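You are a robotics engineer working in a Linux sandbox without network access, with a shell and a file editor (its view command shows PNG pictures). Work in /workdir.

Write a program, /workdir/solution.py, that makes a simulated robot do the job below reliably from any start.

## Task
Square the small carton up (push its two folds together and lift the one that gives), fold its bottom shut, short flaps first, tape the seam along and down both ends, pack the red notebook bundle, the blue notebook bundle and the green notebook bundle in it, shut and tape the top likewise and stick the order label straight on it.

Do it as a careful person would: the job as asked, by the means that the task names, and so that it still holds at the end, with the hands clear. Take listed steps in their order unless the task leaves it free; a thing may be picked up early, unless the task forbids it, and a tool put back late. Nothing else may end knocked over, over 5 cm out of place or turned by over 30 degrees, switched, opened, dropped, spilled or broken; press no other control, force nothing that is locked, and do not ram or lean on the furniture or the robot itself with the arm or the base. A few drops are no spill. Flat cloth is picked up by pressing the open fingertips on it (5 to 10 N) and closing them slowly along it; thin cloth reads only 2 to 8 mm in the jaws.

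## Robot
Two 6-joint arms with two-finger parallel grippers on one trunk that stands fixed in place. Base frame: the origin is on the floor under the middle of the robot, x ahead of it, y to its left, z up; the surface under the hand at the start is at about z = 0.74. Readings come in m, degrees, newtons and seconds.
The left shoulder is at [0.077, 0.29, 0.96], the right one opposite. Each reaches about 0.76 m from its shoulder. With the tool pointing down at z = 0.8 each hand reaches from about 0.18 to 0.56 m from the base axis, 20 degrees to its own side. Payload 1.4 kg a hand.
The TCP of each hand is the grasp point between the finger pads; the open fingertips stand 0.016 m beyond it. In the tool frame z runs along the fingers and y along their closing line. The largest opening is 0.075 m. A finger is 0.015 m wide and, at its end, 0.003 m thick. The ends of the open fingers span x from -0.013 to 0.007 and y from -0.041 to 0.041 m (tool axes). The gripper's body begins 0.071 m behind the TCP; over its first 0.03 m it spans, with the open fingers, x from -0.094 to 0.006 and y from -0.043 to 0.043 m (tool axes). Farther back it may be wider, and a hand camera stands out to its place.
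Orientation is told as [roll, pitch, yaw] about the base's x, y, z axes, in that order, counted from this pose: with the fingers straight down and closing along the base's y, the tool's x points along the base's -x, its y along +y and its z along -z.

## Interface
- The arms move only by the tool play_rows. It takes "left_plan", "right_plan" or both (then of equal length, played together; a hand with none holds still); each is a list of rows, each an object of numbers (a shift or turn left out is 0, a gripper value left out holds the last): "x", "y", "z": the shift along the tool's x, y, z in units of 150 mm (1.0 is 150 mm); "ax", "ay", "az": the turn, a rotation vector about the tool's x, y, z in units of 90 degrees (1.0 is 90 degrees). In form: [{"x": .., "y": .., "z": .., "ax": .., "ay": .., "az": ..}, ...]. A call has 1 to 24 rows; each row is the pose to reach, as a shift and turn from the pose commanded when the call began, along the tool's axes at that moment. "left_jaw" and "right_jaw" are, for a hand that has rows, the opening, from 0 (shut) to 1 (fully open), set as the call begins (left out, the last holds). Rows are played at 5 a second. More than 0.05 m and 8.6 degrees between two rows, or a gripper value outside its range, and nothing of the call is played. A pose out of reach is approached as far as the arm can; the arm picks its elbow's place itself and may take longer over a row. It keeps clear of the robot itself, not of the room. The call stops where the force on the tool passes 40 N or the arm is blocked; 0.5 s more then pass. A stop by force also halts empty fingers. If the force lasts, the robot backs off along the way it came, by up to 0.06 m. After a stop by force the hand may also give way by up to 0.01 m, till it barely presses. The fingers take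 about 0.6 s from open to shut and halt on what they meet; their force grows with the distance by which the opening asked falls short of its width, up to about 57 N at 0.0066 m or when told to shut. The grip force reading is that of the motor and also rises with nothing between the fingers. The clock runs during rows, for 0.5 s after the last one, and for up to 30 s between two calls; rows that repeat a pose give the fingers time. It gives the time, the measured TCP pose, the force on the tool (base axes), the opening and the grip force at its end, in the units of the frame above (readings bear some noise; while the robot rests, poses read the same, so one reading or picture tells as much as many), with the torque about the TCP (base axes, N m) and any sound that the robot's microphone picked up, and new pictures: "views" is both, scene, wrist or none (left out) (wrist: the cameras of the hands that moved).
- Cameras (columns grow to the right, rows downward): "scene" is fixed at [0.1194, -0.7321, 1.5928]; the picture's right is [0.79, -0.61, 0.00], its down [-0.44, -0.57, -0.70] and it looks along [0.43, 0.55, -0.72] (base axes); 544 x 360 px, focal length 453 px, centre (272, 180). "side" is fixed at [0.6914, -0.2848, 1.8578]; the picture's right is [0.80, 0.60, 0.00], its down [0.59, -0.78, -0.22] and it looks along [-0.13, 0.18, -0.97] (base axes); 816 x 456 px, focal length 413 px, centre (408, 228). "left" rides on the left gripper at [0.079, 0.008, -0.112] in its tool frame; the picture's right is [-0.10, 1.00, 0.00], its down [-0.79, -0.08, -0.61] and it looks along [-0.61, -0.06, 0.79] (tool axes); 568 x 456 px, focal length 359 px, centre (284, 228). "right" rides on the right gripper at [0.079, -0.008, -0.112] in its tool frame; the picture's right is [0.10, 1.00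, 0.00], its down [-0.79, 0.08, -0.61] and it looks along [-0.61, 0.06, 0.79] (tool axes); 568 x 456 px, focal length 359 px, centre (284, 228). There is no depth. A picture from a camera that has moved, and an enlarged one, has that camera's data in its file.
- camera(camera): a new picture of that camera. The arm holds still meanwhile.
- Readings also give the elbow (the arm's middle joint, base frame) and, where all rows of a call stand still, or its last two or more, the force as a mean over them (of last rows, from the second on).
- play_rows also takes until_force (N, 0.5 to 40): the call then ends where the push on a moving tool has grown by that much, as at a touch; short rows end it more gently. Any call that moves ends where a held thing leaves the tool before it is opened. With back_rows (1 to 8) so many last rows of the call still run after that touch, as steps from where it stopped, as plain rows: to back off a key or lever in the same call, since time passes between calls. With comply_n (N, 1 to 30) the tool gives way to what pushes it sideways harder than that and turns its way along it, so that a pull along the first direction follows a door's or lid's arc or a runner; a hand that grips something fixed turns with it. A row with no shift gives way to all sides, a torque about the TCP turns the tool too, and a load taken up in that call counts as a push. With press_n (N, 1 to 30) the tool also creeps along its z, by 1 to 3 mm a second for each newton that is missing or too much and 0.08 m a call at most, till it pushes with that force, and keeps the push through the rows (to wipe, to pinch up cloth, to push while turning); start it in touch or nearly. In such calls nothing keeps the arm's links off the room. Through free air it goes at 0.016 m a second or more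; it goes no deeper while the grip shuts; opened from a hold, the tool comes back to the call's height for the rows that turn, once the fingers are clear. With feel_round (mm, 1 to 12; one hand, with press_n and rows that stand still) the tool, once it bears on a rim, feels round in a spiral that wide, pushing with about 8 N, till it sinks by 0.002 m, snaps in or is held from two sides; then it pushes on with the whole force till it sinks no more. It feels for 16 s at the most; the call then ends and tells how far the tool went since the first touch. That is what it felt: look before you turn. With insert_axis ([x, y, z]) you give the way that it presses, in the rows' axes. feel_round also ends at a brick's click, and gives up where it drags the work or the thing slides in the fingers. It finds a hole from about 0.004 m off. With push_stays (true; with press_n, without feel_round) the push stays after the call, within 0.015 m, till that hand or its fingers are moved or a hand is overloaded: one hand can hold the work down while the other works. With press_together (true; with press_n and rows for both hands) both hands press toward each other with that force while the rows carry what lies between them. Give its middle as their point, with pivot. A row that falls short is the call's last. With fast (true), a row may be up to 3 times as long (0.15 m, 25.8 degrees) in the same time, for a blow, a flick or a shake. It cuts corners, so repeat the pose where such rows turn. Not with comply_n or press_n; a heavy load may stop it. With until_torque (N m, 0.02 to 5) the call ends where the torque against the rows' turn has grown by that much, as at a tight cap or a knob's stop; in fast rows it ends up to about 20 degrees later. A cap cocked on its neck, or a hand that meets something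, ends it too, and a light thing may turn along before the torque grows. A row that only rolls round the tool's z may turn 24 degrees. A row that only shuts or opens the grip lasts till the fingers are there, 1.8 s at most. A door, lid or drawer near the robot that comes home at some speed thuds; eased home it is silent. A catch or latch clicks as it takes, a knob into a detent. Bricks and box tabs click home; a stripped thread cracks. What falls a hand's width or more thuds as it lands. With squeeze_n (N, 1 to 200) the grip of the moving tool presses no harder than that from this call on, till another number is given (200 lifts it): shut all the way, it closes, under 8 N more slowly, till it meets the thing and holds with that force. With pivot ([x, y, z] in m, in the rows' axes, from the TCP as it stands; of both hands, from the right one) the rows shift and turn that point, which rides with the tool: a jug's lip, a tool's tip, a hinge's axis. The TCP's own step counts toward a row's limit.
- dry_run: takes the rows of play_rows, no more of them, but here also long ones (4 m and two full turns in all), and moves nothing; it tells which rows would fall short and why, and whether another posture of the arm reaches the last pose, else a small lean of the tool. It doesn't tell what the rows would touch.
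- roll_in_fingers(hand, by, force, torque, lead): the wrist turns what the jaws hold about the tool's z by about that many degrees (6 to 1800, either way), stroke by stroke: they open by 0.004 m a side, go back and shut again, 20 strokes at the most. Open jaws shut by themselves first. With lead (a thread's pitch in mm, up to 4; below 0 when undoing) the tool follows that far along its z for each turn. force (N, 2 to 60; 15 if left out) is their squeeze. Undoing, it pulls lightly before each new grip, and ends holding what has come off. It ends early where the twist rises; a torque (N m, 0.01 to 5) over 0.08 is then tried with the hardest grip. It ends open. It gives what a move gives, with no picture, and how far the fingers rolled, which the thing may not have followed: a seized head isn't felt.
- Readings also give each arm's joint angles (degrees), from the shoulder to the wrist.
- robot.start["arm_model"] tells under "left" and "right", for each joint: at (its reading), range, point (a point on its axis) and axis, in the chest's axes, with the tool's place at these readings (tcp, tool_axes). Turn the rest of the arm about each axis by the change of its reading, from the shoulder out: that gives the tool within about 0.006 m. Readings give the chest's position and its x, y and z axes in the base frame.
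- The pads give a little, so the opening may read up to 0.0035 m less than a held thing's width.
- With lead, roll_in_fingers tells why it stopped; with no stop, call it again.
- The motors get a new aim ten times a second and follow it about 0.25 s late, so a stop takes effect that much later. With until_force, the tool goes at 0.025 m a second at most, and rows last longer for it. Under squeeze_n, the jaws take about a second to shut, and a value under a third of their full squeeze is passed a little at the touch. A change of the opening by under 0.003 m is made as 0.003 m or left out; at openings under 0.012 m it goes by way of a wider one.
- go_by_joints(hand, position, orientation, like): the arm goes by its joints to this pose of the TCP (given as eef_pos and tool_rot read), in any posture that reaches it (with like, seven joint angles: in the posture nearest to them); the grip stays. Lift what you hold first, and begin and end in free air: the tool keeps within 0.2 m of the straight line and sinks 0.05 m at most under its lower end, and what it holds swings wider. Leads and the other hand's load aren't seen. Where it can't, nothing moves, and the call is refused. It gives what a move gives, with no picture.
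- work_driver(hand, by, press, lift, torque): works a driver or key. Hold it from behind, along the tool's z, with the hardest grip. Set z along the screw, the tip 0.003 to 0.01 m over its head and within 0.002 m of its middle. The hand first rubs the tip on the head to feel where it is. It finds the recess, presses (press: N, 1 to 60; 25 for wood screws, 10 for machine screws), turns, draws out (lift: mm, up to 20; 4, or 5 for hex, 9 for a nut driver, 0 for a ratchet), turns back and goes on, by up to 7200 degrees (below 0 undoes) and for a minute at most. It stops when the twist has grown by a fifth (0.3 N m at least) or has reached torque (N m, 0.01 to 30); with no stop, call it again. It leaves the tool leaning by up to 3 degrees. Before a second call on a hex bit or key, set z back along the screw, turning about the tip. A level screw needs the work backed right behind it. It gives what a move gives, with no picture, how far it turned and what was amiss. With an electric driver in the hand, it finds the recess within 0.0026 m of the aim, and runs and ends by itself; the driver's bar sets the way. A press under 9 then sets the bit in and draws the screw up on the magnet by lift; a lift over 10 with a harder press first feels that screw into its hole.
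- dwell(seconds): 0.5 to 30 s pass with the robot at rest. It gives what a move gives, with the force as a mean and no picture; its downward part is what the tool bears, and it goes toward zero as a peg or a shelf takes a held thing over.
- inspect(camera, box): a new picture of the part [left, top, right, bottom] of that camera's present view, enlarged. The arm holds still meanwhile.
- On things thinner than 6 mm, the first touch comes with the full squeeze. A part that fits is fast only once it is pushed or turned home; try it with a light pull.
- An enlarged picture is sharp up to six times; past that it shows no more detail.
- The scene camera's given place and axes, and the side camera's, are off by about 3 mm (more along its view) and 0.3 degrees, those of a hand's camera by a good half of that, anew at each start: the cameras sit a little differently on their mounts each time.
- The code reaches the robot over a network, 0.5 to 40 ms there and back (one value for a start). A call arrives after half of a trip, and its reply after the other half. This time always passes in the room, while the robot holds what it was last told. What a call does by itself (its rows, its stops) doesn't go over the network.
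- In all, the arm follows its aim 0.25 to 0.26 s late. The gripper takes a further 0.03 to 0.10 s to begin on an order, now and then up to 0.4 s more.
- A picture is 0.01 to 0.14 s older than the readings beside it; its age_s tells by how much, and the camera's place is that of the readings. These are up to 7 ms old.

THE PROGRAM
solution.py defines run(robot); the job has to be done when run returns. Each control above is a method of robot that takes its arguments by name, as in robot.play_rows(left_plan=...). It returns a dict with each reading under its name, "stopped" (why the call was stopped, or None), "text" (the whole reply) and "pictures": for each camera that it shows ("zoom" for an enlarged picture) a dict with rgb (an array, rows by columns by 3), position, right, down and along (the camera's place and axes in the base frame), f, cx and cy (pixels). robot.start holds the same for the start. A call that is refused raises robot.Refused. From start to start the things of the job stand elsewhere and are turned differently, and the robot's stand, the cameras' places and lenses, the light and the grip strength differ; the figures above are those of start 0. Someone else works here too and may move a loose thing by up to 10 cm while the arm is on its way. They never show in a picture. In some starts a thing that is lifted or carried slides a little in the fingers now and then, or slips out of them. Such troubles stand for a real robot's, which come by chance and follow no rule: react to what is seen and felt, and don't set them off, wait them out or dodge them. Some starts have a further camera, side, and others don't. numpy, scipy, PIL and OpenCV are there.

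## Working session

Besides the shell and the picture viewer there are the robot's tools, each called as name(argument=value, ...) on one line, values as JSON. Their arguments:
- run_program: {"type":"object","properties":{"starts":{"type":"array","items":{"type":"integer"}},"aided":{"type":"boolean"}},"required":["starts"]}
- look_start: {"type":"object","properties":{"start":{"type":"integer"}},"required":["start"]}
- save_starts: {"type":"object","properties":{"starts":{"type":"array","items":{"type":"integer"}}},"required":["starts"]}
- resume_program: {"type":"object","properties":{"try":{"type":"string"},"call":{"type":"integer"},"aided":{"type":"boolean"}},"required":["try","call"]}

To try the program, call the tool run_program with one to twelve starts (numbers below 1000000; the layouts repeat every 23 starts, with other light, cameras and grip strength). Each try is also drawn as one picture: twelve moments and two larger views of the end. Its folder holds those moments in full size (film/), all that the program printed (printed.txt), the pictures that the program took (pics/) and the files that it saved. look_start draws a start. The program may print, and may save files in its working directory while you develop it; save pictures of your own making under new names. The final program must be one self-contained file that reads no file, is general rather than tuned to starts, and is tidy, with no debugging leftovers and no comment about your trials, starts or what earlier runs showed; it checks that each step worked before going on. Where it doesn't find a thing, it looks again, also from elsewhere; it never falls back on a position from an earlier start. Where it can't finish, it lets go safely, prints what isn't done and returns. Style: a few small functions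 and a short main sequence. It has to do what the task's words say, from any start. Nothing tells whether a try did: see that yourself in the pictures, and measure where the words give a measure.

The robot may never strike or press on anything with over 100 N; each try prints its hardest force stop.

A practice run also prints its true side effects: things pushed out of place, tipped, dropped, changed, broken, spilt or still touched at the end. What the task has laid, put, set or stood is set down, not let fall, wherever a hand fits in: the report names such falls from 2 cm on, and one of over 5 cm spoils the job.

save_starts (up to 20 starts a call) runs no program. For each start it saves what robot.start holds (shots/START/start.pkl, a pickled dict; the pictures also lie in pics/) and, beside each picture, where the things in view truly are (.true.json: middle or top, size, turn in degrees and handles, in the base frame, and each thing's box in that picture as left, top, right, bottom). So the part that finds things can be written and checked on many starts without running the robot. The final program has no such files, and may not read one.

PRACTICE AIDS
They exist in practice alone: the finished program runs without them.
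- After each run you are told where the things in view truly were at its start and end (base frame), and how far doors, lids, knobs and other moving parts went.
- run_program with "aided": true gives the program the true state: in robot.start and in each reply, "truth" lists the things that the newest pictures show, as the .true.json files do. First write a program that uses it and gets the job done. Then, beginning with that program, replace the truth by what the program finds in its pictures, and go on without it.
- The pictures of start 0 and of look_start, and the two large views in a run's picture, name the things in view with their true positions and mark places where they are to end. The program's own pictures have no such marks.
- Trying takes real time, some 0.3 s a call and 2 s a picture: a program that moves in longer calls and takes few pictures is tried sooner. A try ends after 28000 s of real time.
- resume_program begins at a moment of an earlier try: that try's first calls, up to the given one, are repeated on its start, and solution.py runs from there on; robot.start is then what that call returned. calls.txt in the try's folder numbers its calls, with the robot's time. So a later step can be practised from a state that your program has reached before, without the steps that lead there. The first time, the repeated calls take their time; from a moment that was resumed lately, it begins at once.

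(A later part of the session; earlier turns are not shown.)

```bash
cd /workdir && cat src/6_carton.py src/7_shut.py
```

```text
# ---------------------------------------------------------------- making up the carton

LYING = rot(Y, -90)
OPEN, SPRUNG, SHUT = (0, 0, 0, 0), (50, 90, 50, 90), (90, 90, 90, 90)
Stance = namedtuple("Stance", "upper lower lying", defaults=(False,))


def carton_views(job, middle, aside=0.3):
    """Views of the carton from the hands, each from its own side, and from the fixed cameras."""
    places = {"left": np.array([0.27, min(middle[1] + aside, 0.2), 1.17]), "right": np.array([0.24, middle[1] - aside, 1.17])}
    return [job.eyes.look(name, place, middle) for name, place in places.items()] + job.eyes.enlarged(middle, 0.26)


def fit_carton(views, guess, stance):
    """The carton's place and skew, near the guess; and how sure that is."""
    def middle(x, y, yaw, skew):
        return on_table(x, y, yaw) @ (Pose(HALF_WIDTH * cos(skew) * Z, LYING) if stance.lying else
                                      Pose((HALF_HEIGHT + FLAP * cos(stance.lower)) * Z))

    def shape(*values):
        return middle(*values).at(carton_plates(values[3], stance.upper, stance.lower))

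    guesses = [*guess.p[:2], guess.yaw, 0] + block(*[(-0.08, -0.04, 0, 0.04, 0.08)] * 2, (-15, 0, 15), (0,))
    masks = [ndimage.binary_fill_holes(view.shows(CARD)) for view in views]
    values, sureness = fit_shape(views, masks, shape, guesses, (0.01, 0.01, 4, 4))
    for _ in range(2 if stance.upper == OPEN else 0):
        filled = [mask | (view.covered([middle(*values).at(MOUTH)]) > 0) for view, mask in zip(views, masks)]
        values, sureness = fit_shape(views, filled, shape, [values], (0.004, 0.004, 2, 2))
    return values, sureness


def find_carton(job, guess, *stances):
    """Finds the carton in one of these stances, or as it last stood. False if it is in none of them."""
    for aside in (0.3, 0.22):
        job.views = carton_views(job, guess.p + 0.09 * Z, aside)
        fits = [(*fit_carton(job.views, guess, stance), stance) for stance in stances or [job.stance]]
        values, sureness, stance = max(fits, key=lambda fit: fit[1])
        guess = on_table(*values[:3])
        if sureness > 0.8:
            job.carton, job.skew, job.stance = guess, values[3], stance
            return True
    return False


def expect_carton(job, guess, *stances):
    if not find_carton(job, guess, *stances):
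        raise Failed("the carton does not stand as it should")


def squeezing(left, right, force, down=0.0):
    """Aims with which the two fingertips push toward each other."""
    line = unit(right.p - left.p)
    return left.pushing(force * line - down * Z), right.pushing(-force * line - down * Z)


def span(hands):
    return norm(hands.left.now.p - hands.right.now.p)


def touch_folds(job, left, right, force, gap=0.004):
    """Brings both hands down on the table beside the flat carton and squeezes it.

    The gap between the right hand's fingers sets how high its leading fingertip meets the fold.
    """
    hands, along = job.hands, job.flat.R[:, 1]
    hands.swing("left", left.shifted(0.13 * Z), left_jaw=0)
    hands.swing("right", right.shifted(0.13 * Z), right_jaw=gap)
    hands.go(left.shifted(0.02 * Z), right.shifted(0.02 * Z))
    left, right = (aim.shifted(-0.003 * Z).pushing(-1.5 * Z) for aim in (left, right))
    hands.both([(left, right), (left.shifted(-0.015 * along), right.shifted(0.03 * along))], step=0.006)
    left, right = Pose(hands.left.now.p, left.R), Pose(hands.right.now.p, right.R)
    hands.go(*squeezing(left, right, force, down=1))
    return left, right


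def leave_folds(job, left, right):
    job.hands.both([(left.shifted([0, 0.015, up]), right.shifted([0, -0.015, up])) for up in (0, 0.13)])


def find_flat(job):
    views = carton_views(job, job.flat.p)
    place, sureness = fit_flat(views)
    job.flat = on_table(*place)


def slide_flat(job, goal):
    """Slides the flat carton to the goal by its two folded edges."""
    def easiest(name, x):
        aims = [Pose(job.flat.at([x, SIDE[name] * 0.207, 0]), pointing(-SIDE[name] * roll, pitch, job.flat.yaw / 2 + yaw))
                for roll, yaw, pitch in product((30, 20), (0, 20, -20), (0, -15, -30))]
        return min(((awkwardness(job, name, aim), aim) for aim in aims), key=lambda choice: choice[0])

    find_flat(job)
    choices = min(([easiest(name, x) for name in SIDE] for x in (-0.02, -0.09)), key=lambda pair: pair[0][0] + pair[1][0])
    left, right = touch_folds(job, choices[0][1], choices[1][1], 4)
    log('slide', span(job.hands), [c[0] for c in choices])
    left = goal @ Pose(job.flat.local(left.p), pointing(-30))
    right = goal @ Pose(job.flat.local(right.p), pointing(30))
    job.hands.go(*squeezing(left, right, 4), step=0.012)
    log('slid', span(job.hands))
    leave_folds(job, left, right)
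    job.flat = goal


def open_up(job, gap):
    """Pushes the folds together and lifts the one that gives.

    Tells how much farther apart the fingertips are than the folds; nothing if the carton stayed flat.
    """
    hands, flat = job.hands, job.flat
    left, right = touch_folds(job, flat @ Pose(np.array([-0.015, 0.207, 0]), pointing(-32, 0, 15)),
                              flat @ Pose(np.array([-0.015, -0.213, 0]), pointing(45, 0, -20)), 6, gap)
    shut = span(hands)
    for force, lift in ((8, 0.035), (12, 0.035), (16, 0.04), (12, 0.08)):
        hands.go(*squeezing(left, right.shifted(flat.R @ [0, 3.3 * lift ** 2, lift]), force), step=0.006)
        log(force, span(hands) - shut)
    if 0.008 < shut - span(hands) < 0.04:
        return shut - 0.382
    hands.go(*squeezing(left, right, 5), step=0.01)
    leave_folds(job, left, right)


def bend_past_square(job, place, slack):
    """Goes on pushing the folds together, on the way to that place, so that the carton springs back to square."""
    hands, height = job.hands, job.hands.left.aim.p[2] - TABLE

    def opened(where, angle, force, lift=0.0, roll=52):
        tipped = where @ Pose(np.array([-0.015, -0.11, height + lift]), rot(X, 0.75 * max(0, angle - 100)))
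        left, right = tipped.at([(0, 0.22, 0), (0, -0.16 * cos(angle), 0.16 * sin(angle))])
        return squeezing(Pose(left, where.R @ pointing(-roll, 0, 15)),
                         Pose(right + slack * unit(right - left), where.R @ pointing(45, 0, -20)), force)

    start = job.flat @ Pose(0.08 * Y)
    hands.both([opened(start, 45, 8, roll=32), opened(start.toward(place, 0.3), 65, 5, 0.008, roll=32),
                opened(place, 85, 3, 0.008), opened(place, 100, 2)], step=0.012)
    hands.both([opened(place, 120, 2), opened(place, 135, 2), opened(place, 135, 5)], step=0.01, wait=15)
    log('135')
    hands.both([opened(place, 120, 2), opened(place, 100, 1), opened(place, 85, 0)], step=0.01)
    log('85')
    hands.go(*(arm.aim @ Pose(-0.04 * Z) for arm in (hands.left, hands.right)), step=0.01)
    hands.go(hands.left.aim.shifted([0, 0.03, 0.2]), hands.right.aim.shifted([0, -0.03, 0.06]))


def roll_carton(job, edge, goal, axle, turn, pitches):
    """Holds the end walls between two fingertips and tips the carton about an edge, which goes to the goal meanwhile.

    axle: where the fingertips hold it, from the edge; pitches: those of the hands at the start and at the end.
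    """
    hands = job.hands

    def held(t, force, gap=0.004, lift=0.0, down=0.0):
        base = edge.toward(goal, min(1, t / 0.7))
        middle = base @ Pose(rot(Y, turn * t) @ axle + lift * Z)
        pitch = np.interp(t, (0, 0.72), pitches)
        return squeezing(Pose(middle.at((HALF_LENGTH + gap) * Y), pointing(-35, pitch, base.yaw)),
                         Pose(middle.at((-HALF_LENGTH - gap) * Y), pointing(35, pitch, min(base.yaw, 10))), force, down)

    for name, aim in zip(SIDE, held(0, 0, 0.07, 0.25 - axle[2])):
        hands.swing(name, aim, **{name + "_jaw": 0})
    hands.both([held(0, 0, 0.06, 0.04), held(0, 0, 0.025)])
    for name in SIDE:
        hands.settle(name)
    hands.both([held(0, 0), held(0, 5)], step=0.008)
    log('axle', span(hands))
    hands.both([held(t, 5, lift=0.01 + 0.02 * t) for t in np.linspace(0.05, 0.72, 8)], step=0.012)
    log('65')
    hands.both([held(t, 5, down=2) for t in np.linspace(0.72, 1, 6)], step=0.012)
    log('90')
    hands.both([held(1, 0), held(1, 0, 0.03)], step=0.008)
    hands.both([held(1, 0, 0.06, 0.03), held(1, 0, 0.07, 0.25 - (rot(Y, turn) @ axle)[2])])


def carry_by_flaps(job, goal):
    """Takes the carton by its two short flaps and sets it down square at the goal."""
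    hands, height = job.hands, job.lid.p[2] - TABLE + 0.05

    def held(place, lift, skew=0.0):
        return [place @ Pose(np.array([0, side * (HALF_LENGTH - 0.004), height + lift]), pointing(0, -38, skew))
                for side in SIDE.values()]

    for name, aim in zip(SIDE, held(job.carton, 0.06, job.skew)):
        hands.swing(name, aim, **{name + "_jaw": 0.06})
    hands.go(*held(job.carton, 0, job.skew), step=0.015)
    for name in SIDE:
        hands.settle(name)
    hands.go(*held(job.carton, 0, job.skew), left_jaw=0, right_jaw=0, wait=3)
    log('flaps', hands.left.width, hands.right.width)
    hands.both([held(job.carton, 0.012), held(goal, 0.012)], step=0.015)
    for name in SIDE:
        hands.settle(name)
    hands.go(*held(goal, -0.002), step=0.005)
    log('down')
    hands.go(*held(goal, -0.002), left_jaw=0.04, right_jaw=0.04, wait=2)
    hands.go(*held(goal, 0.06))
    expect_carton(job, goal)


def work_place(job, x, y, yaw=0.0, inset=0.095):
    """A place in front of the robot, moved ahead if it is less than the inset from the table's edge."""
    return on_table(max(x, job.near_edge + inset), y, yaw)


def turn_carton(job, goal):
    """Slides the carton to the goal, with its end walls between two fingertips."""
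    hands, start = job.hands, job.carton

    def held(t, force=0.0, gap=0.004, rise=0.0):
        place = start.toward(goal, t).shifted((job.lid.p[2] - TABLE - 0.028 + rise) * Z)
        return squeezing(place @ Pose((HALF_LENGTH + gap) * Y, pointing(-32, -18)),
                         place @ Pose(-(HALF_LENGTH + gap) * Y, pointing(29, -22 - 0.6 * place.yaw)), force)

    for name, aim in zip(SIDE, held(0, 0, 0.04, 0.11)):
        hands.swing(name, aim, **{name + "_jaw": 0})
    hands.go(*held(0, 0, 0.025))
    for name in SIDE:
        hands.settle(name)
    hands.both([held(0)] + [held(t, 5 if job.bundles else 10) for t in np.linspace(0, 1, 9)], step=0.01)
    log('turned')
    hands.both([held(1), held(1, 0, 0.025), held(1, 0, 0.04, 0.11)], step=0.015)
    expect_carton(job, goal)


def move_carton(job, goal):
    for _ in range(3):
        if job.carton.steps_to(goal, 0.025, 6) < 1:
            return
        turn_carton(job, goal)
    if job.carton.steps_to(goal, 0.05, 12) > 1:
        raise Failed("the carton would not slide")


def square_up(job):
    place = work_place(job, 0.385, -0.22, inset=0.05)
    gun_first = job.flat.p[1] > place.p[1] - 0.03
    if gun_first:
        move_gun(job, gun_stand(job))
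    slide_flat(job, place)
    if not gun_first:
        move_gun(job, gun_stand(job))
    mark('slid')
    open_flat(job)


def open_flat(job):
    place = work_place(job, 0.43, -0.24)
    for gap in (0.008, 0.005, 0.009, 0.0065, 0):
        find_flat(job)
        slack = open_up(job, gap)
        if slack is not None:
            bend_past_square(job, place, slack)
            if find_carton(job, place, Stance(OPEN, 0, lying=True)):
                return
    raise Failed("the carton would not open")


def tip_over(job, stance, place, edges, axle, pitches):
    """Tips the carton into that stance at that place; edges: how far ahead of its middle it turns, before and after."""
    for _ in range(3):
        roll_carton(job, job.carton @ Pose(edges[0] * X), place @ Pose(edges[1] * X), np.array(axle), 90 * np.sign(edges[0]), pitches)
        expect_carton(job, place, stance, job.stance)
        if job.stance == stance:
            return
    raise Failed("the carton would not tip over")


def stand_upside_down(job):
    tip_over(job, Stance(OPEN, 0), work_place(job, 0.385, -0.12), (HALF_HEIGHT + FLAP, -HALF_WIDTH), (-0.17, 0, 0.092), (-68, 4))
    carry_by_flaps(job, work_place(job, 0.38, -0.05))


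# ---------------------------------------------------------------- shutting the flaps

SHORT_HINGE, LONG_HINGE = 0.107, 0.08


def from_end(side, tilt, twist=0):
    """The axes of a hand that reaches in over an end of the carton, with its jaws closing across the seam."""
    return rot(Y, twist) @ axes(-cos(tilt) * Z - side * sin(tilt) * Y, side * Y)


def on_flap(hinge, outward, angle, R, force, reach=0.06):
    """The aim that pushes on the outside of a flap, which is folded in by that angle."""
    face, to_tip = sin(angle) * Z + cos(angle) * outward, cos(angle) * Z - sin(angle) * outward
    return Pose(hinge + reach * to_tip + 0.005 * face, R, -force * face)


def fold_short_flaps(job, lid, fold):
    def folded(angle, force):
        return [lid @ on_flap(side * SHORT_HINGE * Y - 0.004 * Z, side * Y, angle, from_end(side, 45), force)
                for side in SIDE.values()]

    for name, aim in zip(SIDE, folded(-40, 0)):
        job.hands.swing(name, aim.shifted(0.05 * Z), **{name + "_jaw": 0})
    job.hands.both([folded(-20, 0), folded(0, 0)] + [folded(angle, 2) for angle in np.linspace(10, fold, 8)], step=0.01)
    log('short')
    job.hands.go(*(aim.shifted(0.1 * Z) for aim in folded(80, 0)))


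def straddling(lid, twist, opening, inward, beside=0.008, height=0.0, force=0.0, tilt=55):
    """The aims at which each hand has one finger on a short flap and the other behind the back flap."""
    finger = np.array([0.078 - beside, 0, height]) + rot(Y, twist) @ X * opening / 2
    return [lid @ Pose(finger + side * (SHORT_HINGE - inward) * Y, from_end(side, tilt, twist), -force * Z) for side in SIDE.values()]


def pinching(lid, twist, opening, inward, force):
    """The aim at which the right hand has the back flap's end between its fingers."""
    return straddling(lid, twist, opening, inward, height=0.003, force=force, tilt=78)[1]


def trap_short_flaps(job, lid):
    """Holds the short flaps down and tips the back flap over them; the right hand keeps it there."""
    hands = job.hands
    hands.go(*straddling(lid, -25, WIDE, 0.045, 0.03, 0.085, tilt=45), left_jaw=WIDE, right_jaw=WIDE, wait=1)
    hands.both([straddling(lid, -25, WIDE, 0.04, 0.02, 0.05), straddling(lid, -25, WIDE, 0.045, 0.02, -0.003, 4),
                straddling(lid, -35, WIDE, 0.045, 0.014, 0, 6)], step=0.012)
    log('down')
    for twist, opening, inward in ((-40, 0.05, 0.04), (-50, 0.03, 0.035), (-55, 0.01, 0.03)):
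        hands.go(*straddling(lid, twist, opening, inward, force=7), step=0.005, left_jaw=opening, right_jaw=opening, wait=1)
    log('trap')
    hands.go(right=pinching(lid, -55, 0.01, 0.02, 4))
    log('tilt')
    hands.go(right=pinching(lid, -55, 0.004, 0.02, 4), right_jaw=0, wait=1)
    log('pinch', hands.right.width)
    hands.go(left=straddling(lid, -52, 0.03, 0.03, 0.014, force=2)[0], left_jaw=0.03, wait=1)
    log('open')
    hands.go(straddling(lid, -52, 0.03, -0.04, 0.014, 0.003)[0], hands.right.aim.pushing(lid.R @ [0, -1.5, -4]), step=0.015)
    log('out')


def fold_long_flaps(job, lid):
    """While the right hand holds the back flap, the left one presses the front flap down; then the back flap follows."""
    hands = job.hands

    def front(x, z, ahead=0.0, down=0.0, y=-0.01):
        return (lid @ Pose(np.array([x, y, z]), from_end(1, 30, -35), ahead * X - down * Z),
                pinching(lid, -55, 0.004, 0.02, 0).pushing(-ahead * lid.R[:, 0]))

    def back(angle, force=0.0, y=-0.04):
        return lid @ on_flap(LONG_HINGE * X + y * Y, X, angle, from_end(-1, 52), force, 0.068)

    hands.both([front(0, 0.1, y=0.16), front(-0.115, 0.11), front(-0.115, 0.065)], left_jaw=0)
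    log('before')
    hands.both([front(-0.07, 0.067, 2), front(-0.035, 0.065, 3, 2), front(-0.005, 0.048, 2.5, 3),
                front(-0.008, 0.025, 1, 4, 0.01), front(-0.025, 0, 0, 10, 0.03)], step=0.01)
    log('front')
    hands.go(right=pinching(lid, -50, 0.03, 0.02, 2), right_jaw=0.03, wait=1)
    hands.go(right=pinching(lid, -45, 0.03, -0.04, 0), step=0.015)
    log('out')
    hands.go(right=[back(0, y=-0.14), back(0)], right_jaw=0)
    hands.go(right=[back(angle, 4) for angle in (20, 35, 50, 65, 78)] + [back(90, 8)], step=0.008, wait=15)
    log('shut')
    hands.both([(front(-0.03, 0.04, y=0.03)[0], back(65)), (front(-0.06, 0.07, y=0.03)[0], back(30))])
    hands.go(hands.left.aim.shifted(0.06 * Z), hands.right.aim.shifted(0.06 * Z))


def shut_flaps(job):
    """Folds the upper flaps, the short ones first. The long ones spring half way back till they are taped."""
    fold_short_flaps(job, job.lid, 115 if job.bundles else 96)
    trap_short_flaps(job, job.lid)
    fold_long_flaps(job, job.lid)
    expect_carton(job, job.carton, job.stance._replace(upper=SPRUNG))
```

```bash
cd /workdir && cat src/8_tape.py src/9_pack.py; cat dev/b.py; cat dev/sum.sh; cat dev/h.py
```

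```text
# ---------------------------------------------------------------- taping

ROLLER = 0.0125
END = HALF_LENGTH + ROLLER
TAPING_GRIP = gun_grip(0.19, 20, 180)


def taping_place(job):
    """Where the right hand can roll the gun along the whole seam, clear of the label feeder."""
    place = work_place(job, 0.47, -0.125, 52)
    return place.shifted(1.3 * min(0, place.local(job.label.at(FEEDER))[:, 0].min() - 0.1) * Y)


def rolling(lid, along, height, lean, ahead=0.0, down=0.0):
    """The aim that has the gun's roller in line with the seam and its handle leaning ahead."""
    gun = axes(-X, -cos(lean) * Z - sin(lean) * Y)
    return lid @ Pose(np.array([0, along, height]), gun @ TAPING_GRIP.R, ahead * Y - down * Z)


def beside_carton(lid):
    return rolling(lid, -0.15, 0.04, 0).shifted([-0.03, -0.1, 0])


def astride_seam(lid, down, height=0.006):
    """The aim at which the left hand has one finger on each long flap."""
    return lid @ Pose(np.array([0, 0.03, height]), from_end(1, 32), -down * Z)


def beside_seam(lid, down, height=0.004):
    return lid @ Pose(np.array([0.06, 0.05, height]), pointing(-55, -35, -82), -down * Z)


def bring_gun(job, lid, near):
    hands = job.hands
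    take_gun(job, near, TAPING_GRIP)
    hands.go(right=hands.right.aim.shifted(0.15 * Z))
    hands.right.carry(FINGERTIP + TAPING_GRIP.local(GUN_ROLLER), 4.0, FINGERTIP + TAPING_GRIP.local(GUN_MIDDLE))
    hands.swing("right", beside_carton(lid))


def tape_first_end(job, lid):
    """Holds the flaps down and rolls tape up the far end and onto the seam. Tells where the lid then is."""
    hands = job.hands
    hands.swing("left", astride_seam(lid, 0, 0.085), left_jaw=0.066)
    hands.settle("left")
    hands.go(left=[astride_seam(lid, 0, 0.045), astride_seam(lid, 5, 0.015), astride_seam(lid, 17)], step=0.01)
    hands.go(right=rolling(lid, -END - 0.02, -0.058, 2))
    hands.settle("right")
    for height in (-0.058, -0.035, -0.012):
        hands.go(right=rolling(lid, -END, height, 2, 5), step=0.008)
        gunrep('wall', lid)
        lid = lid @ Pose(max(0, lid.local(hands.right.now.p)[1] + END) * Y)
    hands.go(right=[rolling(lid, -END, -0.008, 2), rolling(lid, -END, 0.022, 5), rolling(lid, -0.105, 0.022, 8),
                    rolling(lid, -0.1, ROLLER, 8, 0, 7), rolling(lid, -0.06, ROLLER, 2, 2, 7)], step=0.008)
    gunrep('top', lid)
    return lid


def tape_seam_and_second_end(job, lid):
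    """Steadies the carton beside the seam, rolls on along it and down the near end, and cuts the tape."""
    hands = job.hands
    hands.go(left=[astride_seam(lid, 0), astride_seam(lid, 0, 0.03)])
    hands.go(left=beside_seam(lid, 0, 0.03), left_jaw=0)
    hands.go(left=[beside_seam(lid, 0), beside_seam(lid, 16)], step=0.01)
    hands.go(right=[rolling(lid, 0.04, ROLLER, 15, 1.5, 7), rolling(lid, 0.098, ROLLER, 40, 0.5, 7.5)], step=0.012)
    gunrep('far', lid)
    hands.go(right=[rolling(lid, 0.105, ROLLER, 42), rolling(lid, END + 0.008, 0.012, 46), rolling(lid, END + 0.006, -0.025, 46)], step=0.006)
    gunrep('edge', lid)
    for height in (-0.026, -0.046, -0.066):
        hands.go(right=rolling(lid, END, height, 44, -5), step=0.008)
        gunrep('wall', lid)
        lid = lid @ Pose(min(0, lid.local(hands.right.now.p)[1] - END) * Y)
    aside = lid @ Pose(0.03 * X)
    hands.go(right=[rolling(lid, END, -0.066, 44), rolling(lid, END + 0.02, -0.07, 32), rolling(aside, END + 0.09, -0.07, 15)], step=0.01)
    gunrep('cut', lid)
    hands.go(right=[rolling(lid, END + 0.05, 0.04, 15), rolling(lid, 0.05, 0.06, 10), beside_carton(lid)])
    hands.go(left=[beside_seam(lid, 0), beside_seam(lid, 0, 0.08)])


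def lay_gun_down(job):
    hands, aim = job.hands, job.gun @ TAPING_GRIP
    hands.right.carry(FINGERTIP, hands.right.weight, hands.right.weight_at)
    hands.swing("right", aim.shifted(0.18 * Z))
    set_down(job, "right", aim, WIDE)


def tape_seen(job):
    """Whether the last views show a band of stronger colour along the seam and down both ends."""
    line = [(0, y, 0.003) for y in (-0.09, -0.03, 0.03, 0.09)] + [(0, side * HALF_LENGTH, -0.025) for side in (-1, 1)]
    points = job.lid.at(np.array(line)[:, None] + np.outer((-0.055, -0.008, 0.008, 0.055), X))
    strengths = np.array([view.sample(abs(view.tint), points) for view in job.views])
    log('tape', np.fmax.reduce(strengths[..., 1:3].min(2) - strengths[..., ::3].mean(2)), job.hands.heard)
    return np.all(np.fmax.reduce(strengths[..., 1:3].min(2) - strengths[..., ::3].mean(2)) > 0.08)


def tape(job, afterward):
    """Tapes the upper seam, and turns the carton to where it is needed afterward."""
    for _ in range(2):
        move_carton(job, taping_place(job))
        mark('turned%d' % job.stance.lower)
        lid = job.lid.shifted(0.002 * Z)
        despite_slips(job, "right", job.gun.at(GUN_MIDDLE), partial(bring_gun, job, lid))
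        tape_seam_and_second_end(job, tape_first_end(job, lid))
        lay_gun_down(job)
        expect_carton(job, job.carton, job.stance._replace(upper=SHUT), job.stance)
        move_carton(job, afterward)
        if job.stance.upper == SHUT and tape_seen(job):
            return
    raise Failed("the tape does not hold")


def tape_bottom(job):
    tape(job, work_place(job, 0.37, -0.16))


def tape_top(job):
    tape(job, labelling_place(job))


# ---------------------------------------------------------------- packing

def stand_upright(job):
    """Tips the carton toward the robot, twice."""
    tip_over(job, Stance(SHUT, 0, lying=True), work_place(job, 0.44, -0.2), (-HALF_WIDTH, HALF_HEIGHT + FLAP), (0.126, 0, 0.144), (0, -55))
    tip_over(job, Stance(OPEN, 90), work_place(job, 0.40, -0.16), (-HALF_HEIGHT, HALF_WIDTH), (0.093, 0, 0.097), (0, -55))
    carry_by_flaps(job, work_place(job, 0.37, -0.035, inset=0.05))


def pack_bundles(job):
    rest(job, "right")
    for colour, slot in zip(BUNDLE_COLOURS, (-0.052, 0.002, 0.056)):
        despite_slips(job, "left", job.bundles[colour].p, partial(pack, job, colour, slot))
    expect_carton(job, job.carton)


def pack(job, colour, slot, near):
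    """Stands a bundle across the carton, that far from its middle."""
    hands = job.hands

    def inside(along, lift):
        return bundle_grip(job.carton @ Pose(np.array([0, along, BUNDLE_HEIGHT + 0.008 + lift])))

    take_bundle(job, colour, near)
    hands.go(left=hands.left.aim.shifted(0.22 * Z))
    hands.swing("left", inside(0.03, 0.215))
    hands.settle("left")
    log('over')
    hands.go(left=[inside(0.03, 0.14), inside(slot, 0.11)], step=0.015)
    hands.settle("left")
    set_down(job, "left", inside(slot, 0), 0.052)
    log('in')
    hands.go(left=inside(0.03, 0.17))
    view = job.eyes.take("left")
    patches = blobs(view, view.shows(BUNDLE_COLOURS[colour]), BUNDLE_HEIGHT + 0.008)
    log('packed', np.sort(norm(patches - job.carton.at(slot * Y)[:2]))[:3], fit_bundle(view, colour))
    del job.bundles[colour]


# ---------------------------------------------------------------- labelling

def labelling_place(job):
    """Where the carton is clear of the hand that takes the label."""
    return work_place(job, 0.41, min(-0.25, job.label.at([-0.16, -0.1, 0])[1] - 0.18), 10)


def label_grip(label, tilt=22):
    """The aim that has the label's near end between an upper and a lower finger."""
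    return label @ Pose(-0.04 * X, axes(cos(tilt) * X - sin(tilt) * Z, Y))


def take_label(job):
    hands = job.hands
    label = find_label(job, job.label.p)
    aim, back = label_grip(label), -label.R[:, 0]
    hands.swing("left", aim.shifted(0.05 * back + 0.1 * Z), left_jaw=0.035)
    for away in (0.04, 0):
        hands.go(left=aim.shifted(away * back), step=0.015)
        hands.settle("left")
        job.eyes.take("left")
    hands.grip("left", 0)
    hands.go(left=aim.shifted(0.02 * back + 0.03 * Z), step=0.006)
    hands.go(left=aim.shifted(0.04 * back + 0.16 * Z), step=0.012)
    job.eyes.take("left")
    log('label', hands.left.width, tr('order label'))


def on_label(spot, along, force=0.0, height=0.004):
    return spot @ Pose(np.array([along, 0, height]), rot(Z, 90) @ from_end(-1, 25), -force * Z)


def dabs(spot, places):
    return [on_label(spot, along, force, height) for along in places
            for force, height in ((0, 0.015), (0, 0.002), (7, 0.002), (7, 0.002), (0, 0.004), (0, 0.015))]


def stick_label(job, spot):
    """Lays the label on from its free end, holds it down with the right hand, lets go of it and presses it on."""
    hands = job.hands

    def laid(angle):
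        return label_grip(spot @ Pose(0.097 * np.array([1 - cos(angle), 0, sin(angle)])))

    hands.swing("left", laid(38).shifted(0.05 * Z))
    hands.go(left=laid(38).shifted(0.015 * Z))
    hands.settle("left")
    job.eyes.look("right", spot.at([0.2, -0.08, 0.24]), spot.p)
    log('hung', tr('order label'))
    hands.go(left=[laid(angle) for angle in (38, 28, 18, 7)], step=0.005)
    hands.swing("right", on_label(spot, 0.045, 0, 0.06), right_jaw=0.04)
    hands.go(right=dabs(spot, (0.045, 0.028))[:-2], step=0.008)
    hands.grip("left", 0.012)
    hands.go(left=laid(7).shifted(spot.R @ [-0.05, 0, 0.005]), step=0.004)
    hands.go(left=laid(7).shifted(spot.R @ [-0.14, 0, 0.08]))
    hands.go(right=[on_label(spot, 0.028, 0, 0.015)] + dabs(spot, (0.014, 0, -0.014, -0.028, -0.04, -0.052, 0.038, 0.052)), step=0.008)
    hands.go(right=on_label(spot, 0.06, 0, 0.08))
    log('rubbed', tr('order label'))


def label_carton(job):
    rest(job, "right")
    take_label(job)
    stick_label(job, job.lid @ Pose(np.array([0.034, 0, 0.003]), rot(Z, -90)))
    find_carton(job, job.carton)


# ---------------------------------------------------------------- the job

def put_gun_back(job):
    rest(job, "left")
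    move_gun(job, job.gun_home)
    rest(job, "right")


STEPS = (survey, make_room, square_up, stand_upside_down, shut_flaps, tape_bottom, stand_upright, pack_bundles,
         shut_flaps, tape_top, label_carton, put_gun_back)
"""b.py [run mark] < body : writes the dev solution.py and runs the kinematic stand-in (env START, V, NOFAKE)"""
import sys,glob,pickle,os,subprocess
res=None; st=os.environ.get('START','2')
if len(sys.argv)>1:
    d=glob.glob('/workdir/runs/'+sys.argv[1]+('*' if '_' not in sys.argv[1] else ''))[0]; st=d.split('start')[1]; res=d+'/state_%s.pkl'%(sys.argv[2] if len(sys.argv)>2 else 'end')
    t=pickle.load(open(res,'rb'))[0]; L=[l.split() for l in open(d+'/calls.txt') if l[0].isdigit()]
    print('resume',os.path.basename(d),[l[0] for l in L if float(l[1])<=t+.15][-1])
src=''.join(open(f).read() for f in sorted(glob.glob('/workdir/src/*.py')))
open('/workdir/solution.py','w').write(src+open('/workdir/dev/harness.py').read()+'RESUME = %r\n'%res+sys.stdin.read())
if not os.environ.get('NOFAKE'): subprocess.run(['python3','/workdir/dev/fake2.py',str(int(st)%23)])
#!/bin/bash
# sum.sh runnumber [extra regex]: notes of each start
for d in /workdir/runs/$1_*; do echo "## ${d##*start} $(grep '^==' $d/log.txt | tail -1 | cut -c4-)"; grep -E "^tape|NOTE|slipped|missed|FAILED${2:+|$2}" $d/log.txt | grep -v 'heard snap' | sed -E 's/(rip,? ?)+//g; s/ (kbf|lw|lbf)=.*//; s/ None.*//; s/  +/ /g' | cut -c1-${W:-170}; done
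"""h.py run t0 t1 [names...] : history of a run"""
import sys,pickle,numpy as np
np.set_printoptions(precision=3,suppress=True,linewidth=200)
H=pickle.load(open('/workdir/runs/%s/hist.pkl'%sys.argv[1],'rb'))
for t,stack,T,r in H:
    if float(sys.argv[2])<=t<=float(sys.argv[3]):
        s='%.1f %s'%(t,'>'.join(n for n in stack[1:] if n not in('go','play','both','call','steps','g'))[-34:])
        for n in sys.argv[4:]:
            if n in 'lr': h={'l':'left','r':'right'}[n]; s+=' %s%s w%.4f F%s'%(n,np.array(r[h+'_eef_pos']),r[h+'_width'],np.round(r[h+'_force']))
            elif n=='h': s+=' '+' '.join(''.join(w[0] if w != 'back' else 'k' for w in x['name'].split()[2:]) + '=%d' % x['now'] for x in sorted(T, key=lambda x: x['name']) if 'now' in x and abs(x['now']) > 2.9 and 'right wall' not in x['name'] and 'back wall' not in x['name'])
            else:
                for x in T:
                    if x['name'].endswith(n): s+=' | %s y%s t%s'%(np.array(x['centre']),x.get('yaw'),x.get('tilt'))
        print(s,r.get('heard') or '')
```

```bash
cd /workdir && cat dev/harness.py; cat dev/ed.py; cat dev/lib.py | head -60; ls runs/076_start112; dev/sum.sh 076 'handle'
```

```text
# ======== dev harness ========
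import pickle, glob, os, sys, traceback
np.set_printoptions(precision=3, suppress=True, linewidth=170)
class Tap:
    """passes calls on, keeps the last reply and the truth"""
    def __init__(s, robot): s.r = robot; s.start = robot.start; s.Refused = robot.Refused; s.last = robot.start; s.truth = {}; s.eat(robot.start)
    def eat(s, r):
        s.last = r; s.fresh = r.get('truth') or []; s.time = r.get('time', vars(s).get('time', 0))
        for t in s.fresh: s.truth[t['name']] = t
        if 'time' in r: vars(s).setdefault('hist', []).append((s.time, [f.name for f in traceback.extract_stack() if 'solution' in f.filename][2:-2], s.fresh, {k: v for k, v in r.items() if k.startswith(('left_', 'right_', 'heard'))}))
        for k in r:
            if 'reach' in k or 'leant' in k or (k == 'heard' and set(str(r[k])) - set('rip, ')) or 'stopped in' in k: print('  NOTE %.0f' % s.time, k[:24], str(r[k])[:150], r.get('stopped'))
    def __getattr__(s, k):
        def call(**kw): r = getattr(s.r, k)(**kw); s.eat(r); return r
        return call
    def __reduce__(s): return (str, ('robot',))
def hinges(T): return ' '.join(''.join(w[0] if w != 'back' else 'k' for w in t['name'].split()[2:]) + '=%d' % t['now'] for t in sorted(T, key=lambda t: t['name']) if 'now' in t and abs(t['now']) > 2.9 and 'right wall' not in t['name'] and 'back wall' not in t['name'])
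def tr(name): return TAP.truth.get(name)
def true_carton():
    T = {t['name']: t for t in TAP.fresh}
    for a, b in (('small carton left wall', 'small carton right wall'), ('small carton', 'small carton back wall')):
        if a in T and b in T: return (np.array(T[a]['centre']) + T[b]['centre']) / 2
def now(tag='', hands=''):
    t = next((t for t in TAP.fresh if t['name'] == 'small carton'), None)
    print(tag, hinges(TAP.fresh), true_carton(), t and (t['yaw'] + 90, t['tilt']), *['%s %s e%s F%s' % (h[0], JOB.hands[h].now.p, ((JOB.hands[h].now.p - JOB.hands[h].aim.p) * 1e3).round(), JOB.hands[h].force.round()) for h in SIDE if h[0] in hands])
def snap(P, rad=.2, cam='side'):
    v = JOB.eyes.view(cam, JOB.eyes.fixed[cam]); m, k = v.pixels(np.array(P)), v.f * rad / norm(P - v.pose.p)
    TAP.inspect(camera=cam, box=np.clip([m - k, m + k], 0, v.light.shape[::-1]).astype(int).ravel().tolist())
def run(robot):
    global TAP, JOB
    TAP = Tap(robot)
    if RESUME:
        JOB = loadjob(RESUME); JOB.hands.robot = JOB.eyes.robot = TAP
    else: JOB = Job(TAP)
    out = sys.stdout; real = type(robot).__name__ != 'Fake'
    if real: sys.stdout = open('log.txt', 'w', buffering=1)
    try: body(JOB)
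    except Exception as e:
        for f in {out, sys.stdout}: print('FAILED', repr(e), [f.name for f in traceback.extract_tb(e.__traceback__)][2:], traceback.extract_tb(e.__traceback__)[-1].lineno, file=f)
    mark('end'); sys.stdout = out
    if real: pickle.dump(TAP.hist, open('hist.pkl', 'wb'))
def steps(job, first=0, last=99):
    for k, step in list(enumerate(STEPS))[first:last + 1]: print('==', k, step.__name__, '%.0f' % TAP.time); mark(str(k)); step(job)
def freeze(o):
    if isinstance(o, (Pose, Stance)): return {'__c': type(o).__name__, 'v': tuple(o)}
    if isinstance(o, (Tap, View)): return None
    if type(o).__name__ in ('Job', 'Hands', 'Eyes', 'Arm', 'View'): return {'__c': type(o).__name__, 'v': {k: freeze(v) for k, v in vars(o).items() if not (k == 'hands' and type(o).__name__ == 'Eyes')}}
    if isinstance(o, dict): return {k: freeze(v) for k, v in o.items()}
    return type(o)(map(freeze, o)) if type(o) in (list, tuple) else o
def thaw(o):
    if isinstance(o, dict) and '__c' in o:
        if o['__c'] in ('Pose', 'Stance'): return globals()[o['__c']](*o['v'])
        x = object.__new__(globals()[o['__c']]); vars(x).update(thaw(o['v'])); return x
    if isinstance(o, dict): return {k: thaw(v) for k, v in o.items()}
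    return type(o)(map(thaw, o)) if type(o) in (list, tuple) else o
def mark(name):
    thaw(pickle.loads(pickle.dumps(freeze(JOB))))
    if type(TAP.r).__name__ != 'Fake': pickle.dump((TAP.time, freeze(JOB)), open('state_%s.pkl' % name, 'wb'))
def loadjob(f):
    job = thaw(pickle.load(open(f, 'rb'))[1]); job.eyes.hands = job.hands; return job
# --
def log(*a): now(' '.join('%.4g' % x if isinstance(x, float) else str(x) for x in a), os.environ.get('HANDS', 'lr'))
def spy(name, tell):
    f = globals()[name]
    def g(*a, **k): r = f(*a, **k); print(' ', name, '%.0fs' % TAP.time, *tell(r, *a)); return r
    globals()[name] = g
Arm.adrift = False
def pp(P): return '(%.3f %.3f %.1f)' % (*P.p[:2], P.yaw)
spy('seek', lambda r, *a: (a[5], pp(r)))
spy('fit_carton', lambda r, *a: (r[0], '%.2f' % r[1]))
spy('fit_flat', lambda r, *a: r)
spy('calibrate', lambda r, *a: r)
spy('find_carton', lambda r, *a: (pp(JOB.carton), 'skew %.1f' % JOB.skew, r, 'true', true_carton(), [t['yaw'] + 90 for t in TAP.fresh if t['name'] == 'small carton'], hinges(TAP.fresh)))
def obstacles(job): return {k: v for k, v in dict(feeder=(job.label, FEEDER), gun=(job.gun, GUN_ROLL), **{c: (p, BUNDLE) for c, p in job.bundles.items()}).items() if v[0] is not None}
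def true_gun(G):
    t = tr('red tape gun')
    def mk(x): return Pose(G.p + x[:3], rot(x[3:], 57.3) @ G.R)
    def res(x):
        P = mk(x); a = P.R[:, 0]
        return np.r_[(P.at([-.137, .06, 0]) - t['centre']) * 1e3, (P.at([-.23, .0435, 0]) - t['handles'][0]) * 1e3, np.degrees(np.arccos(P.R[2, 2])) - t['tilt'], 57 * (a[1] * cos(t['yaw']) - a[0] * sin(t['yaw'])), x[3:] * 30]
    return mk(least_squares(res, np.zeros(6)).x)
def gunrep(tag, lid, pic=False):
    arm = JOB.hands.right; G = arm.now._replace(R=arm.now.R @ gun_grip(.19, 20, 180).R.T)
    if pic: snap(G.p, .12, pic)
    T = true_gun(G @ Pose(-GUN_ROLLER)) @ Pose(GUN_ROLLER) if any(t['name'] == 'red tape gun' for t in TAP.fresh) else G; c = true_carton()
    print(tag, 'aim', (lid.local(arm.aim.p) * 1e3).round(), 'read', (lid.local(G.p) * 1e3).round(), 'true', (lid.local(T.p) * 1e3).round(), 'n', (T.R[:, 2] @ lid.R).round(2), 'lean %.0f' % np.degrees(np.arctan2(T.R[2, 1], -T.R[2, 0])), 'c', c is not None and (lid.local(c) * 1e3).round(), hinges(TAP.fresh), JOB.hands.heard); JOB.hands.heard = ''
def sub(f,a,b):
    import glob; f=glob.glob('/workdir/src/%s_*.py'%f)[0] if str(f).isdigit() else '/workdir/'+f
    s=open(f).read(); assert s.count(a)==1,(f,a,s.count(a)); open(f,'w').write(s.replace(a,b))
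def put(text):
    """replaces top-level functions/classes of the same name"""
    import glob,re
    for blk in re.split(r'\n\n\n(?=def |class )',text.strip('\n')):
        name=re.match(r'(?:def|class) (\w+)',blk).group(1); hit=0
        for f in glob.glob('/workdir/src/*.py'):
            s=open(f).read(); m=re.search(r'^(?:def|class) %s\b.*?(?=\n\n\n|\n?\Z)'%name,s,re.S|re.M)
            if m: open(f,'w').write(s[:m.start()]+blk+s[m.end():]); hit=1; last=(f,blk)
        if not hit:
            s=open(last[0]).read(); open(last[0],'w').write(s.replace(last[1],last[1]+'\n\n\n'+blk)); last=(last[0],blk)
def drop(*names):
    import glob,re
    for f in glob.glob('/workdir/src/*.py'):
        s=open(f).read()
        for name in names: s=re.sub(r'\n\n\n(?:def|class) %s\b.*?(?=\n\n\n|\n?\Z)'%name,'',s,flags=re.S)
        open(f,'w').write(s)
"""offline: the concatenated source as a namespace"""
import glob,pickle,json,os,sys
os.environ['OMP_NUM_THREADS']='1'
SRC=''.join(open(f).read() for f in sorted(glob.glob('/workdir/src/*.py')))
open('/tmp/src_all.py','w').write(SRC); exec(compile(SRC,'/tmp/src_all.py','exec'))
from PIL import Image
np.set_printoptions(precision=3,suppress=True,linewidth=170)
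def start(i): return pickle.load(open(f'/workdir/shots/{i}/start.pkl','rb'))
def thing(T,name): return next((t for t in T if t['name']==name),None)
def truths(n):
    T={}
    for m in (n%23,n%23+23,n%23+46):
        for f in glob.glob(f'/workdir/shots/{m}/pics/*.true.json'):
            for t in json.load(open(f))['things']: T[(t['name'],str(np.round(t.get('centre',[0]),2)))]=t
    return list(T.values())
def show(ims,cols=3,out='/tmp/m.png'):
    h=max(i.shape[0] for i in ims); w=max(i.shape[1] for i in ims); cols=min(cols,len(ims))
    m=np.zeros((h*((len(ims)+cols-1)//cols),w*cols,3),np.uint8)
    for k,i in enumerate(ims): m[k//cols*h:k//cols*h+i.shape[0],k%cols*w:k%cols*w+i.shape[1]]=i if i.ndim==3 else i[...,None]
    Image.fromarray(m).save(out)
class Still:
    def __init__(s,st): s.start=st
exec('class Tap:pass\ndef freeze'+open('/workdir/dev/harness.py').read().split('def freeze')[1].split('# --')[0])
calls.txt
film
film.png
hist.pkl
log.txt
pics
printed.txt
solution.py
state_0.pkl
state_1.pkl
state_2.pkl
state_3.pkl
state_4.pkl
state_5.pkl
state_6.pkl
state_7.pkl
state_8.pkl
state_9.pkl
state_end.pkl
state_slid.pkl
state_turned0.pkl
state_turned90.pkl
## 106 2 square_up 153
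missed 0.0703 [ 0.534 -0.207 0.746] (21.0, 0) l [0.479 0.054 0.825] e[ 6. -5. 16.] F[-1. -1. 2.] r [ 0.492 -0.477 1.06 ] e[8. 6. 6.] F[-6. 3. -5.]
missed 0.0699 [ 0.534 -0.207 0.746] (21.0, 0) l [0.475 0.058 0.823] e[ 4. -2. 13.] F[ 0. -0. 3.] r [ 0.492 -0.477 1.06 ] e[8. 6. 6.] F[-7. 2. -4.]
 NOTE 117 stopped in row 6 (left h the held thing left the tool; the commanded pose is now the measured one stopped in row 6 (left hand): the held thing left the tool; th
slipped [ 0.534 -0.207 0.746] (21.0, 0) l [0.473 0.061 0.932] e[0. 0. 0.] F[ 0. -0. -0.] r [ 0.492 -0.477 1.059] e[0. 0. 0.] F[1. 0. 1.]
missed 0.0699 [ 0.534 -0.207 0.746] (21.0, 0) l [0.479 0.057 0.824] e[ 5. -2. 15.] F[ 5. -3. 2.] r [ 0.492 -0.477 1.059] e[0. 0. 0.] F[ 1. 1. -1.]
handle 3 17 [ 0.534 -0.207 0.746] (21.0, 0) l [0.426 0.236 0.929] e[ 1. 1. -0.] F[-2. -0. -2.] r [ 0.609 -0.615 0.784] e[-12. 9. -22.] F[ 7. -5. -0.]
missed 0.0749 [ 0.534 -0.207 0.746] (21.0, 0) l [0.426 0.236 0.929] e[ 1. 1. -0.] F[-2. -0. -2.] r [ 0.609 -0.615 0.784] e[-12. 9. -22.] F[ 7. -5. -0.]
handle 1 19 [ 0.534 -0.207 0.746] (21.0, 0) l [0.426 0.236 0.929] e[ 1. 1. -0.] F[-2. -1. -2.] r [ 0.614 -0.616 0.784] e[ -7. 5. -22.] F[ 6. -4. -2.]
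missed 0.0749 [ 0.534 -0.207 0.746] (21.0, 0) l [0.426 0.236 0.929] e[ 1. 1. -0.] F[-2. -1. -2.] r [ 0.614 -0.616 0.784] e[ -7. 5. -22.] F[ 6. -4. -2.]
handle 0 20 [ 0.534 -0.207 0.746] (21.0, 0) l [0.426 0.236 0.929] e[ 1. 1. -0.] F[-1. -0. -3.] r [ 0.609 -0.615 0.776] e[-17. 9. -29.] F[-2. 2. 1.]
missed 0.0749 [ 0.534 -0.207 0.746] (21.0, 0) l [0.426 0.236 0.929] e[ 1. 1. -0.] F[-1. -0. -3.] r [ 0.609 -0.615 0.776] e[-17. 9. -29.] F[-2. 2. 1.]
handle 15 5 [ 0.534 -0.207 0.746] (21.0, 0) l [0.426 0.236 0.929] e[ 1. 1. -0.] F[-1. 0. -3.] r [ 0.623 -0.624 0.8 ] e[-1. 1. -6.] F[-8. 6. 0.]
missed 0.0749 [ 0.534 -0.207 0.746] (21.0, 0) l [0.426 0.236 0.929] e[ 1. 1. -0.] F[-1. 0. -3.] r [ 0.623 -0.624 0.8 ] e[-1. 1. -6.] F[-8. 6. 0.]
FAILED Failed('the tape gun could not be gped') ['steps', 'square_up', 'move_gun', 'despite_slips', 'carry_over', 'take_gun'] 861
## 107 5 tape_bottom 346
handle 18 0 [ 0.386 -0.207 0.746] (-1.0, 0) l [0.36 0.007 0.874] e[-1. 3. 0.] F[ 0. 0. -2.] r [ 0.414 -0.641 0.796] e[-3. 2. -7.] F[ 3. -3. -2.]
missed 0.0749 [ 0.386 -0.207 0.746] (-1.0, 0) l [0.36 0.007 0.874] e[-1. 3. 0.] F[-1. 0. -2.] r [ 0.421 -0.648 0.767] e[ 3. -5. 14.] F[ 0. -0. 1.]
handle 16 0 [ 0.386 -0.207 0.746] (-1.0, 0) l [0.36 0.007 0.874] e[-1. 3. 0.] F[-1. -0. -2.] r [ 0.421 -0.64 0.8 ] e[ 1. 0. -3.] F[ 6. -4. 0.]
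handle 19 0
 NOTE 410 heard thud stopped in row 6 (right hand): the held thing left the tool; the commanded pose is now the measured one
 NOTE 410 stopped in row 6 (right the held thing left the tool; the commanded pose is now the measured one stopped in row 6 (right hand): the held thing left the tool; th
slipped
FAILED Failed('the tape gun is not to be seen') ['steps', 'tape_bottom', 'tape', 'despite_slips', 'bring_gun', 'take_gun', 'find_gun', 'g', 'seek'] 713
## 111 11 put_gun_back 1042
handle 17 0 [ 0.502 -0.131 0.746] (0.0, 0) l [0.522 0.334 0.928] e[-2. -1. -1.] F[-7. -1. -2.] r [ 0.417 -0.483 0.801] e[-3. -1. -2.] F[-1. 0. 0.]
handle 19 0
tape [0.346 0.356 0.317 0.335 0.266 0.35 ] snap
missed 0.07
handle 19 0 ktf=52 ftf=50
missed 0.0749 ktf=52 ftf=50
handle 19 0 ktf=52 ftf=50
 NOTE 859 heard snap,
tape [0.381 0.353 0.345 0.328 0.254 0.371] snap
handle 16 0
## 112 9 tape_top 732
handle 16 0 [ 0.485 -0.175 0.746] (0.0, 0) l [0.453 0.179 0.929] e[-2. 4. -0.] F[-1. -0. -2.] r [ 0.481 -0.537 0.802] e[ 0. 1. -1.] F[ 1. -0. 2.]
handle 19 0
tape [0.299 0.295 0.282 0.305 0.359 0.206] 
handle 19 0 ktf=52 fbf=90 ftf=50
 NOTE 800 heard snap,
 NOTE 838 heard thud stopped in row 17 (right hand): the held thing left the tool; the commanded pose is now the measured one
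 NOTE 838 stopped in row 17 (right the held thing left the tool; the commanded pose is now the measured one stopped in row 17 (right hand): the held thing left the tool; 
FAILED Slipped('something slipped out of the right hand') ['steps', 'tape_top', 'tape', 'lay_gun_down', 'swing', 'go', 'play'] 324
## 113 9 tape_top 745
handle 17 0 [ 0.468 -0.118 0.746] (-18.0, 0) l [0.439 0.177 0.925] e[-2. 2. -4.] F[-0. 1. -3.] r [ 0.418 -0.524 0.8 ] e[-2. 0. -3.] F[-2. 2. -1.]
handle 18 0
tape [0.236 0.217 0.216 0.211 0.285 0.255] snap
handle 19 0 ktf=52 ftf=50
 NOTE 795 stopped in row 5 (right the held thing left the tool; the commanded pose is now the measured one stopped in row 5 (right hand): the held thing left the tool; th
slipped ktf=52 ftf=50
handle 19 0 ktf=52 ftf=50
tape [0.239 0.229 0.233 0.206 0.062 0.319] ktf=90 ftf=90
handle 19 0 ktf=90 ftf=90
 NOTE 1008 heard snap,
 NOTE 1048 heard thud stopped in row 4 (right hand): the held thing left the tool; the commanded pose is now the measured one
 NOTE 1048 stopped in row 4 (right the held thing left the tool; the commanded pose is now the measured one stopped in row 4 (right hand): the held thing left the tool; t
FAILED Slipped('something slipped out of the right hand') ['steps', 'tape_top', 'tape', 'lay_gun_down', 'swing', 'go', 'play'] 324
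## 114 11 put_gun_back 1040
handle 16 0 [ 0.388 -0.211 0.746]
handle 18 0
tape [0.361 0.337 0.332 0.327 0.462 0.332] 
handle 18 0
 NOTE 862 heard snap,
tape [0.342 0.319 0.332 0.323 0.389 0.33 ] ktf=90 ftf=90
handle 16 0
 NOTE 1068 right hand out of reach, row 1 (row 1: the arm can't take that pose from this posture; short by 0.0 m and 3.0 degrees)
 NOTE 1069 right hand out of reach, row 1 (row 1: the arm is stretched; short by 0.022 m and 3.0 degrees)
## 115 11 put_gun_back 997
handle 16 0 [ 0.464 -0.245 0.746] (16.0, 0) l [0.378 0.356 0.93 ] e[-2. 1. 1.] F[-0. -0. -1.] r [ 0.466 -0.538 0.801] e[-0. 1. -2.] F[-4. 1. -0.]
handle 19 0
tape [0.327 0.335 0.331 0.375 0.456 0.413] 
missed 0.0702
handle 19 0
 NOTE 813 heard snap,
tape [0.342 0.346 0.345 0.371 0.358 0.404] snap
handle 17 0 ktf=90 ltf=89
## 116 11 put_gun_back 995
handle 16 0 [ 0.435 -0.223 0.746] (-15.0, 0) l [0.334 0.354 0.927] e[-1. -1. -2.] F[-1. 0. -3.] r [ 0.452 -0.581 0.801] e[-0. 0. -2.] F[ 3. -3. 1.]
handle 19 0
tape [0.351 0.353 0.343 0.404 0.365 0.421] snap
handle 19 0 ktf=52 fbf=90 ftf=50
tape [0.356 0.337 0.334 0.349 0.279 0.383] ktf=90 ftf=90
handle 17 0
```

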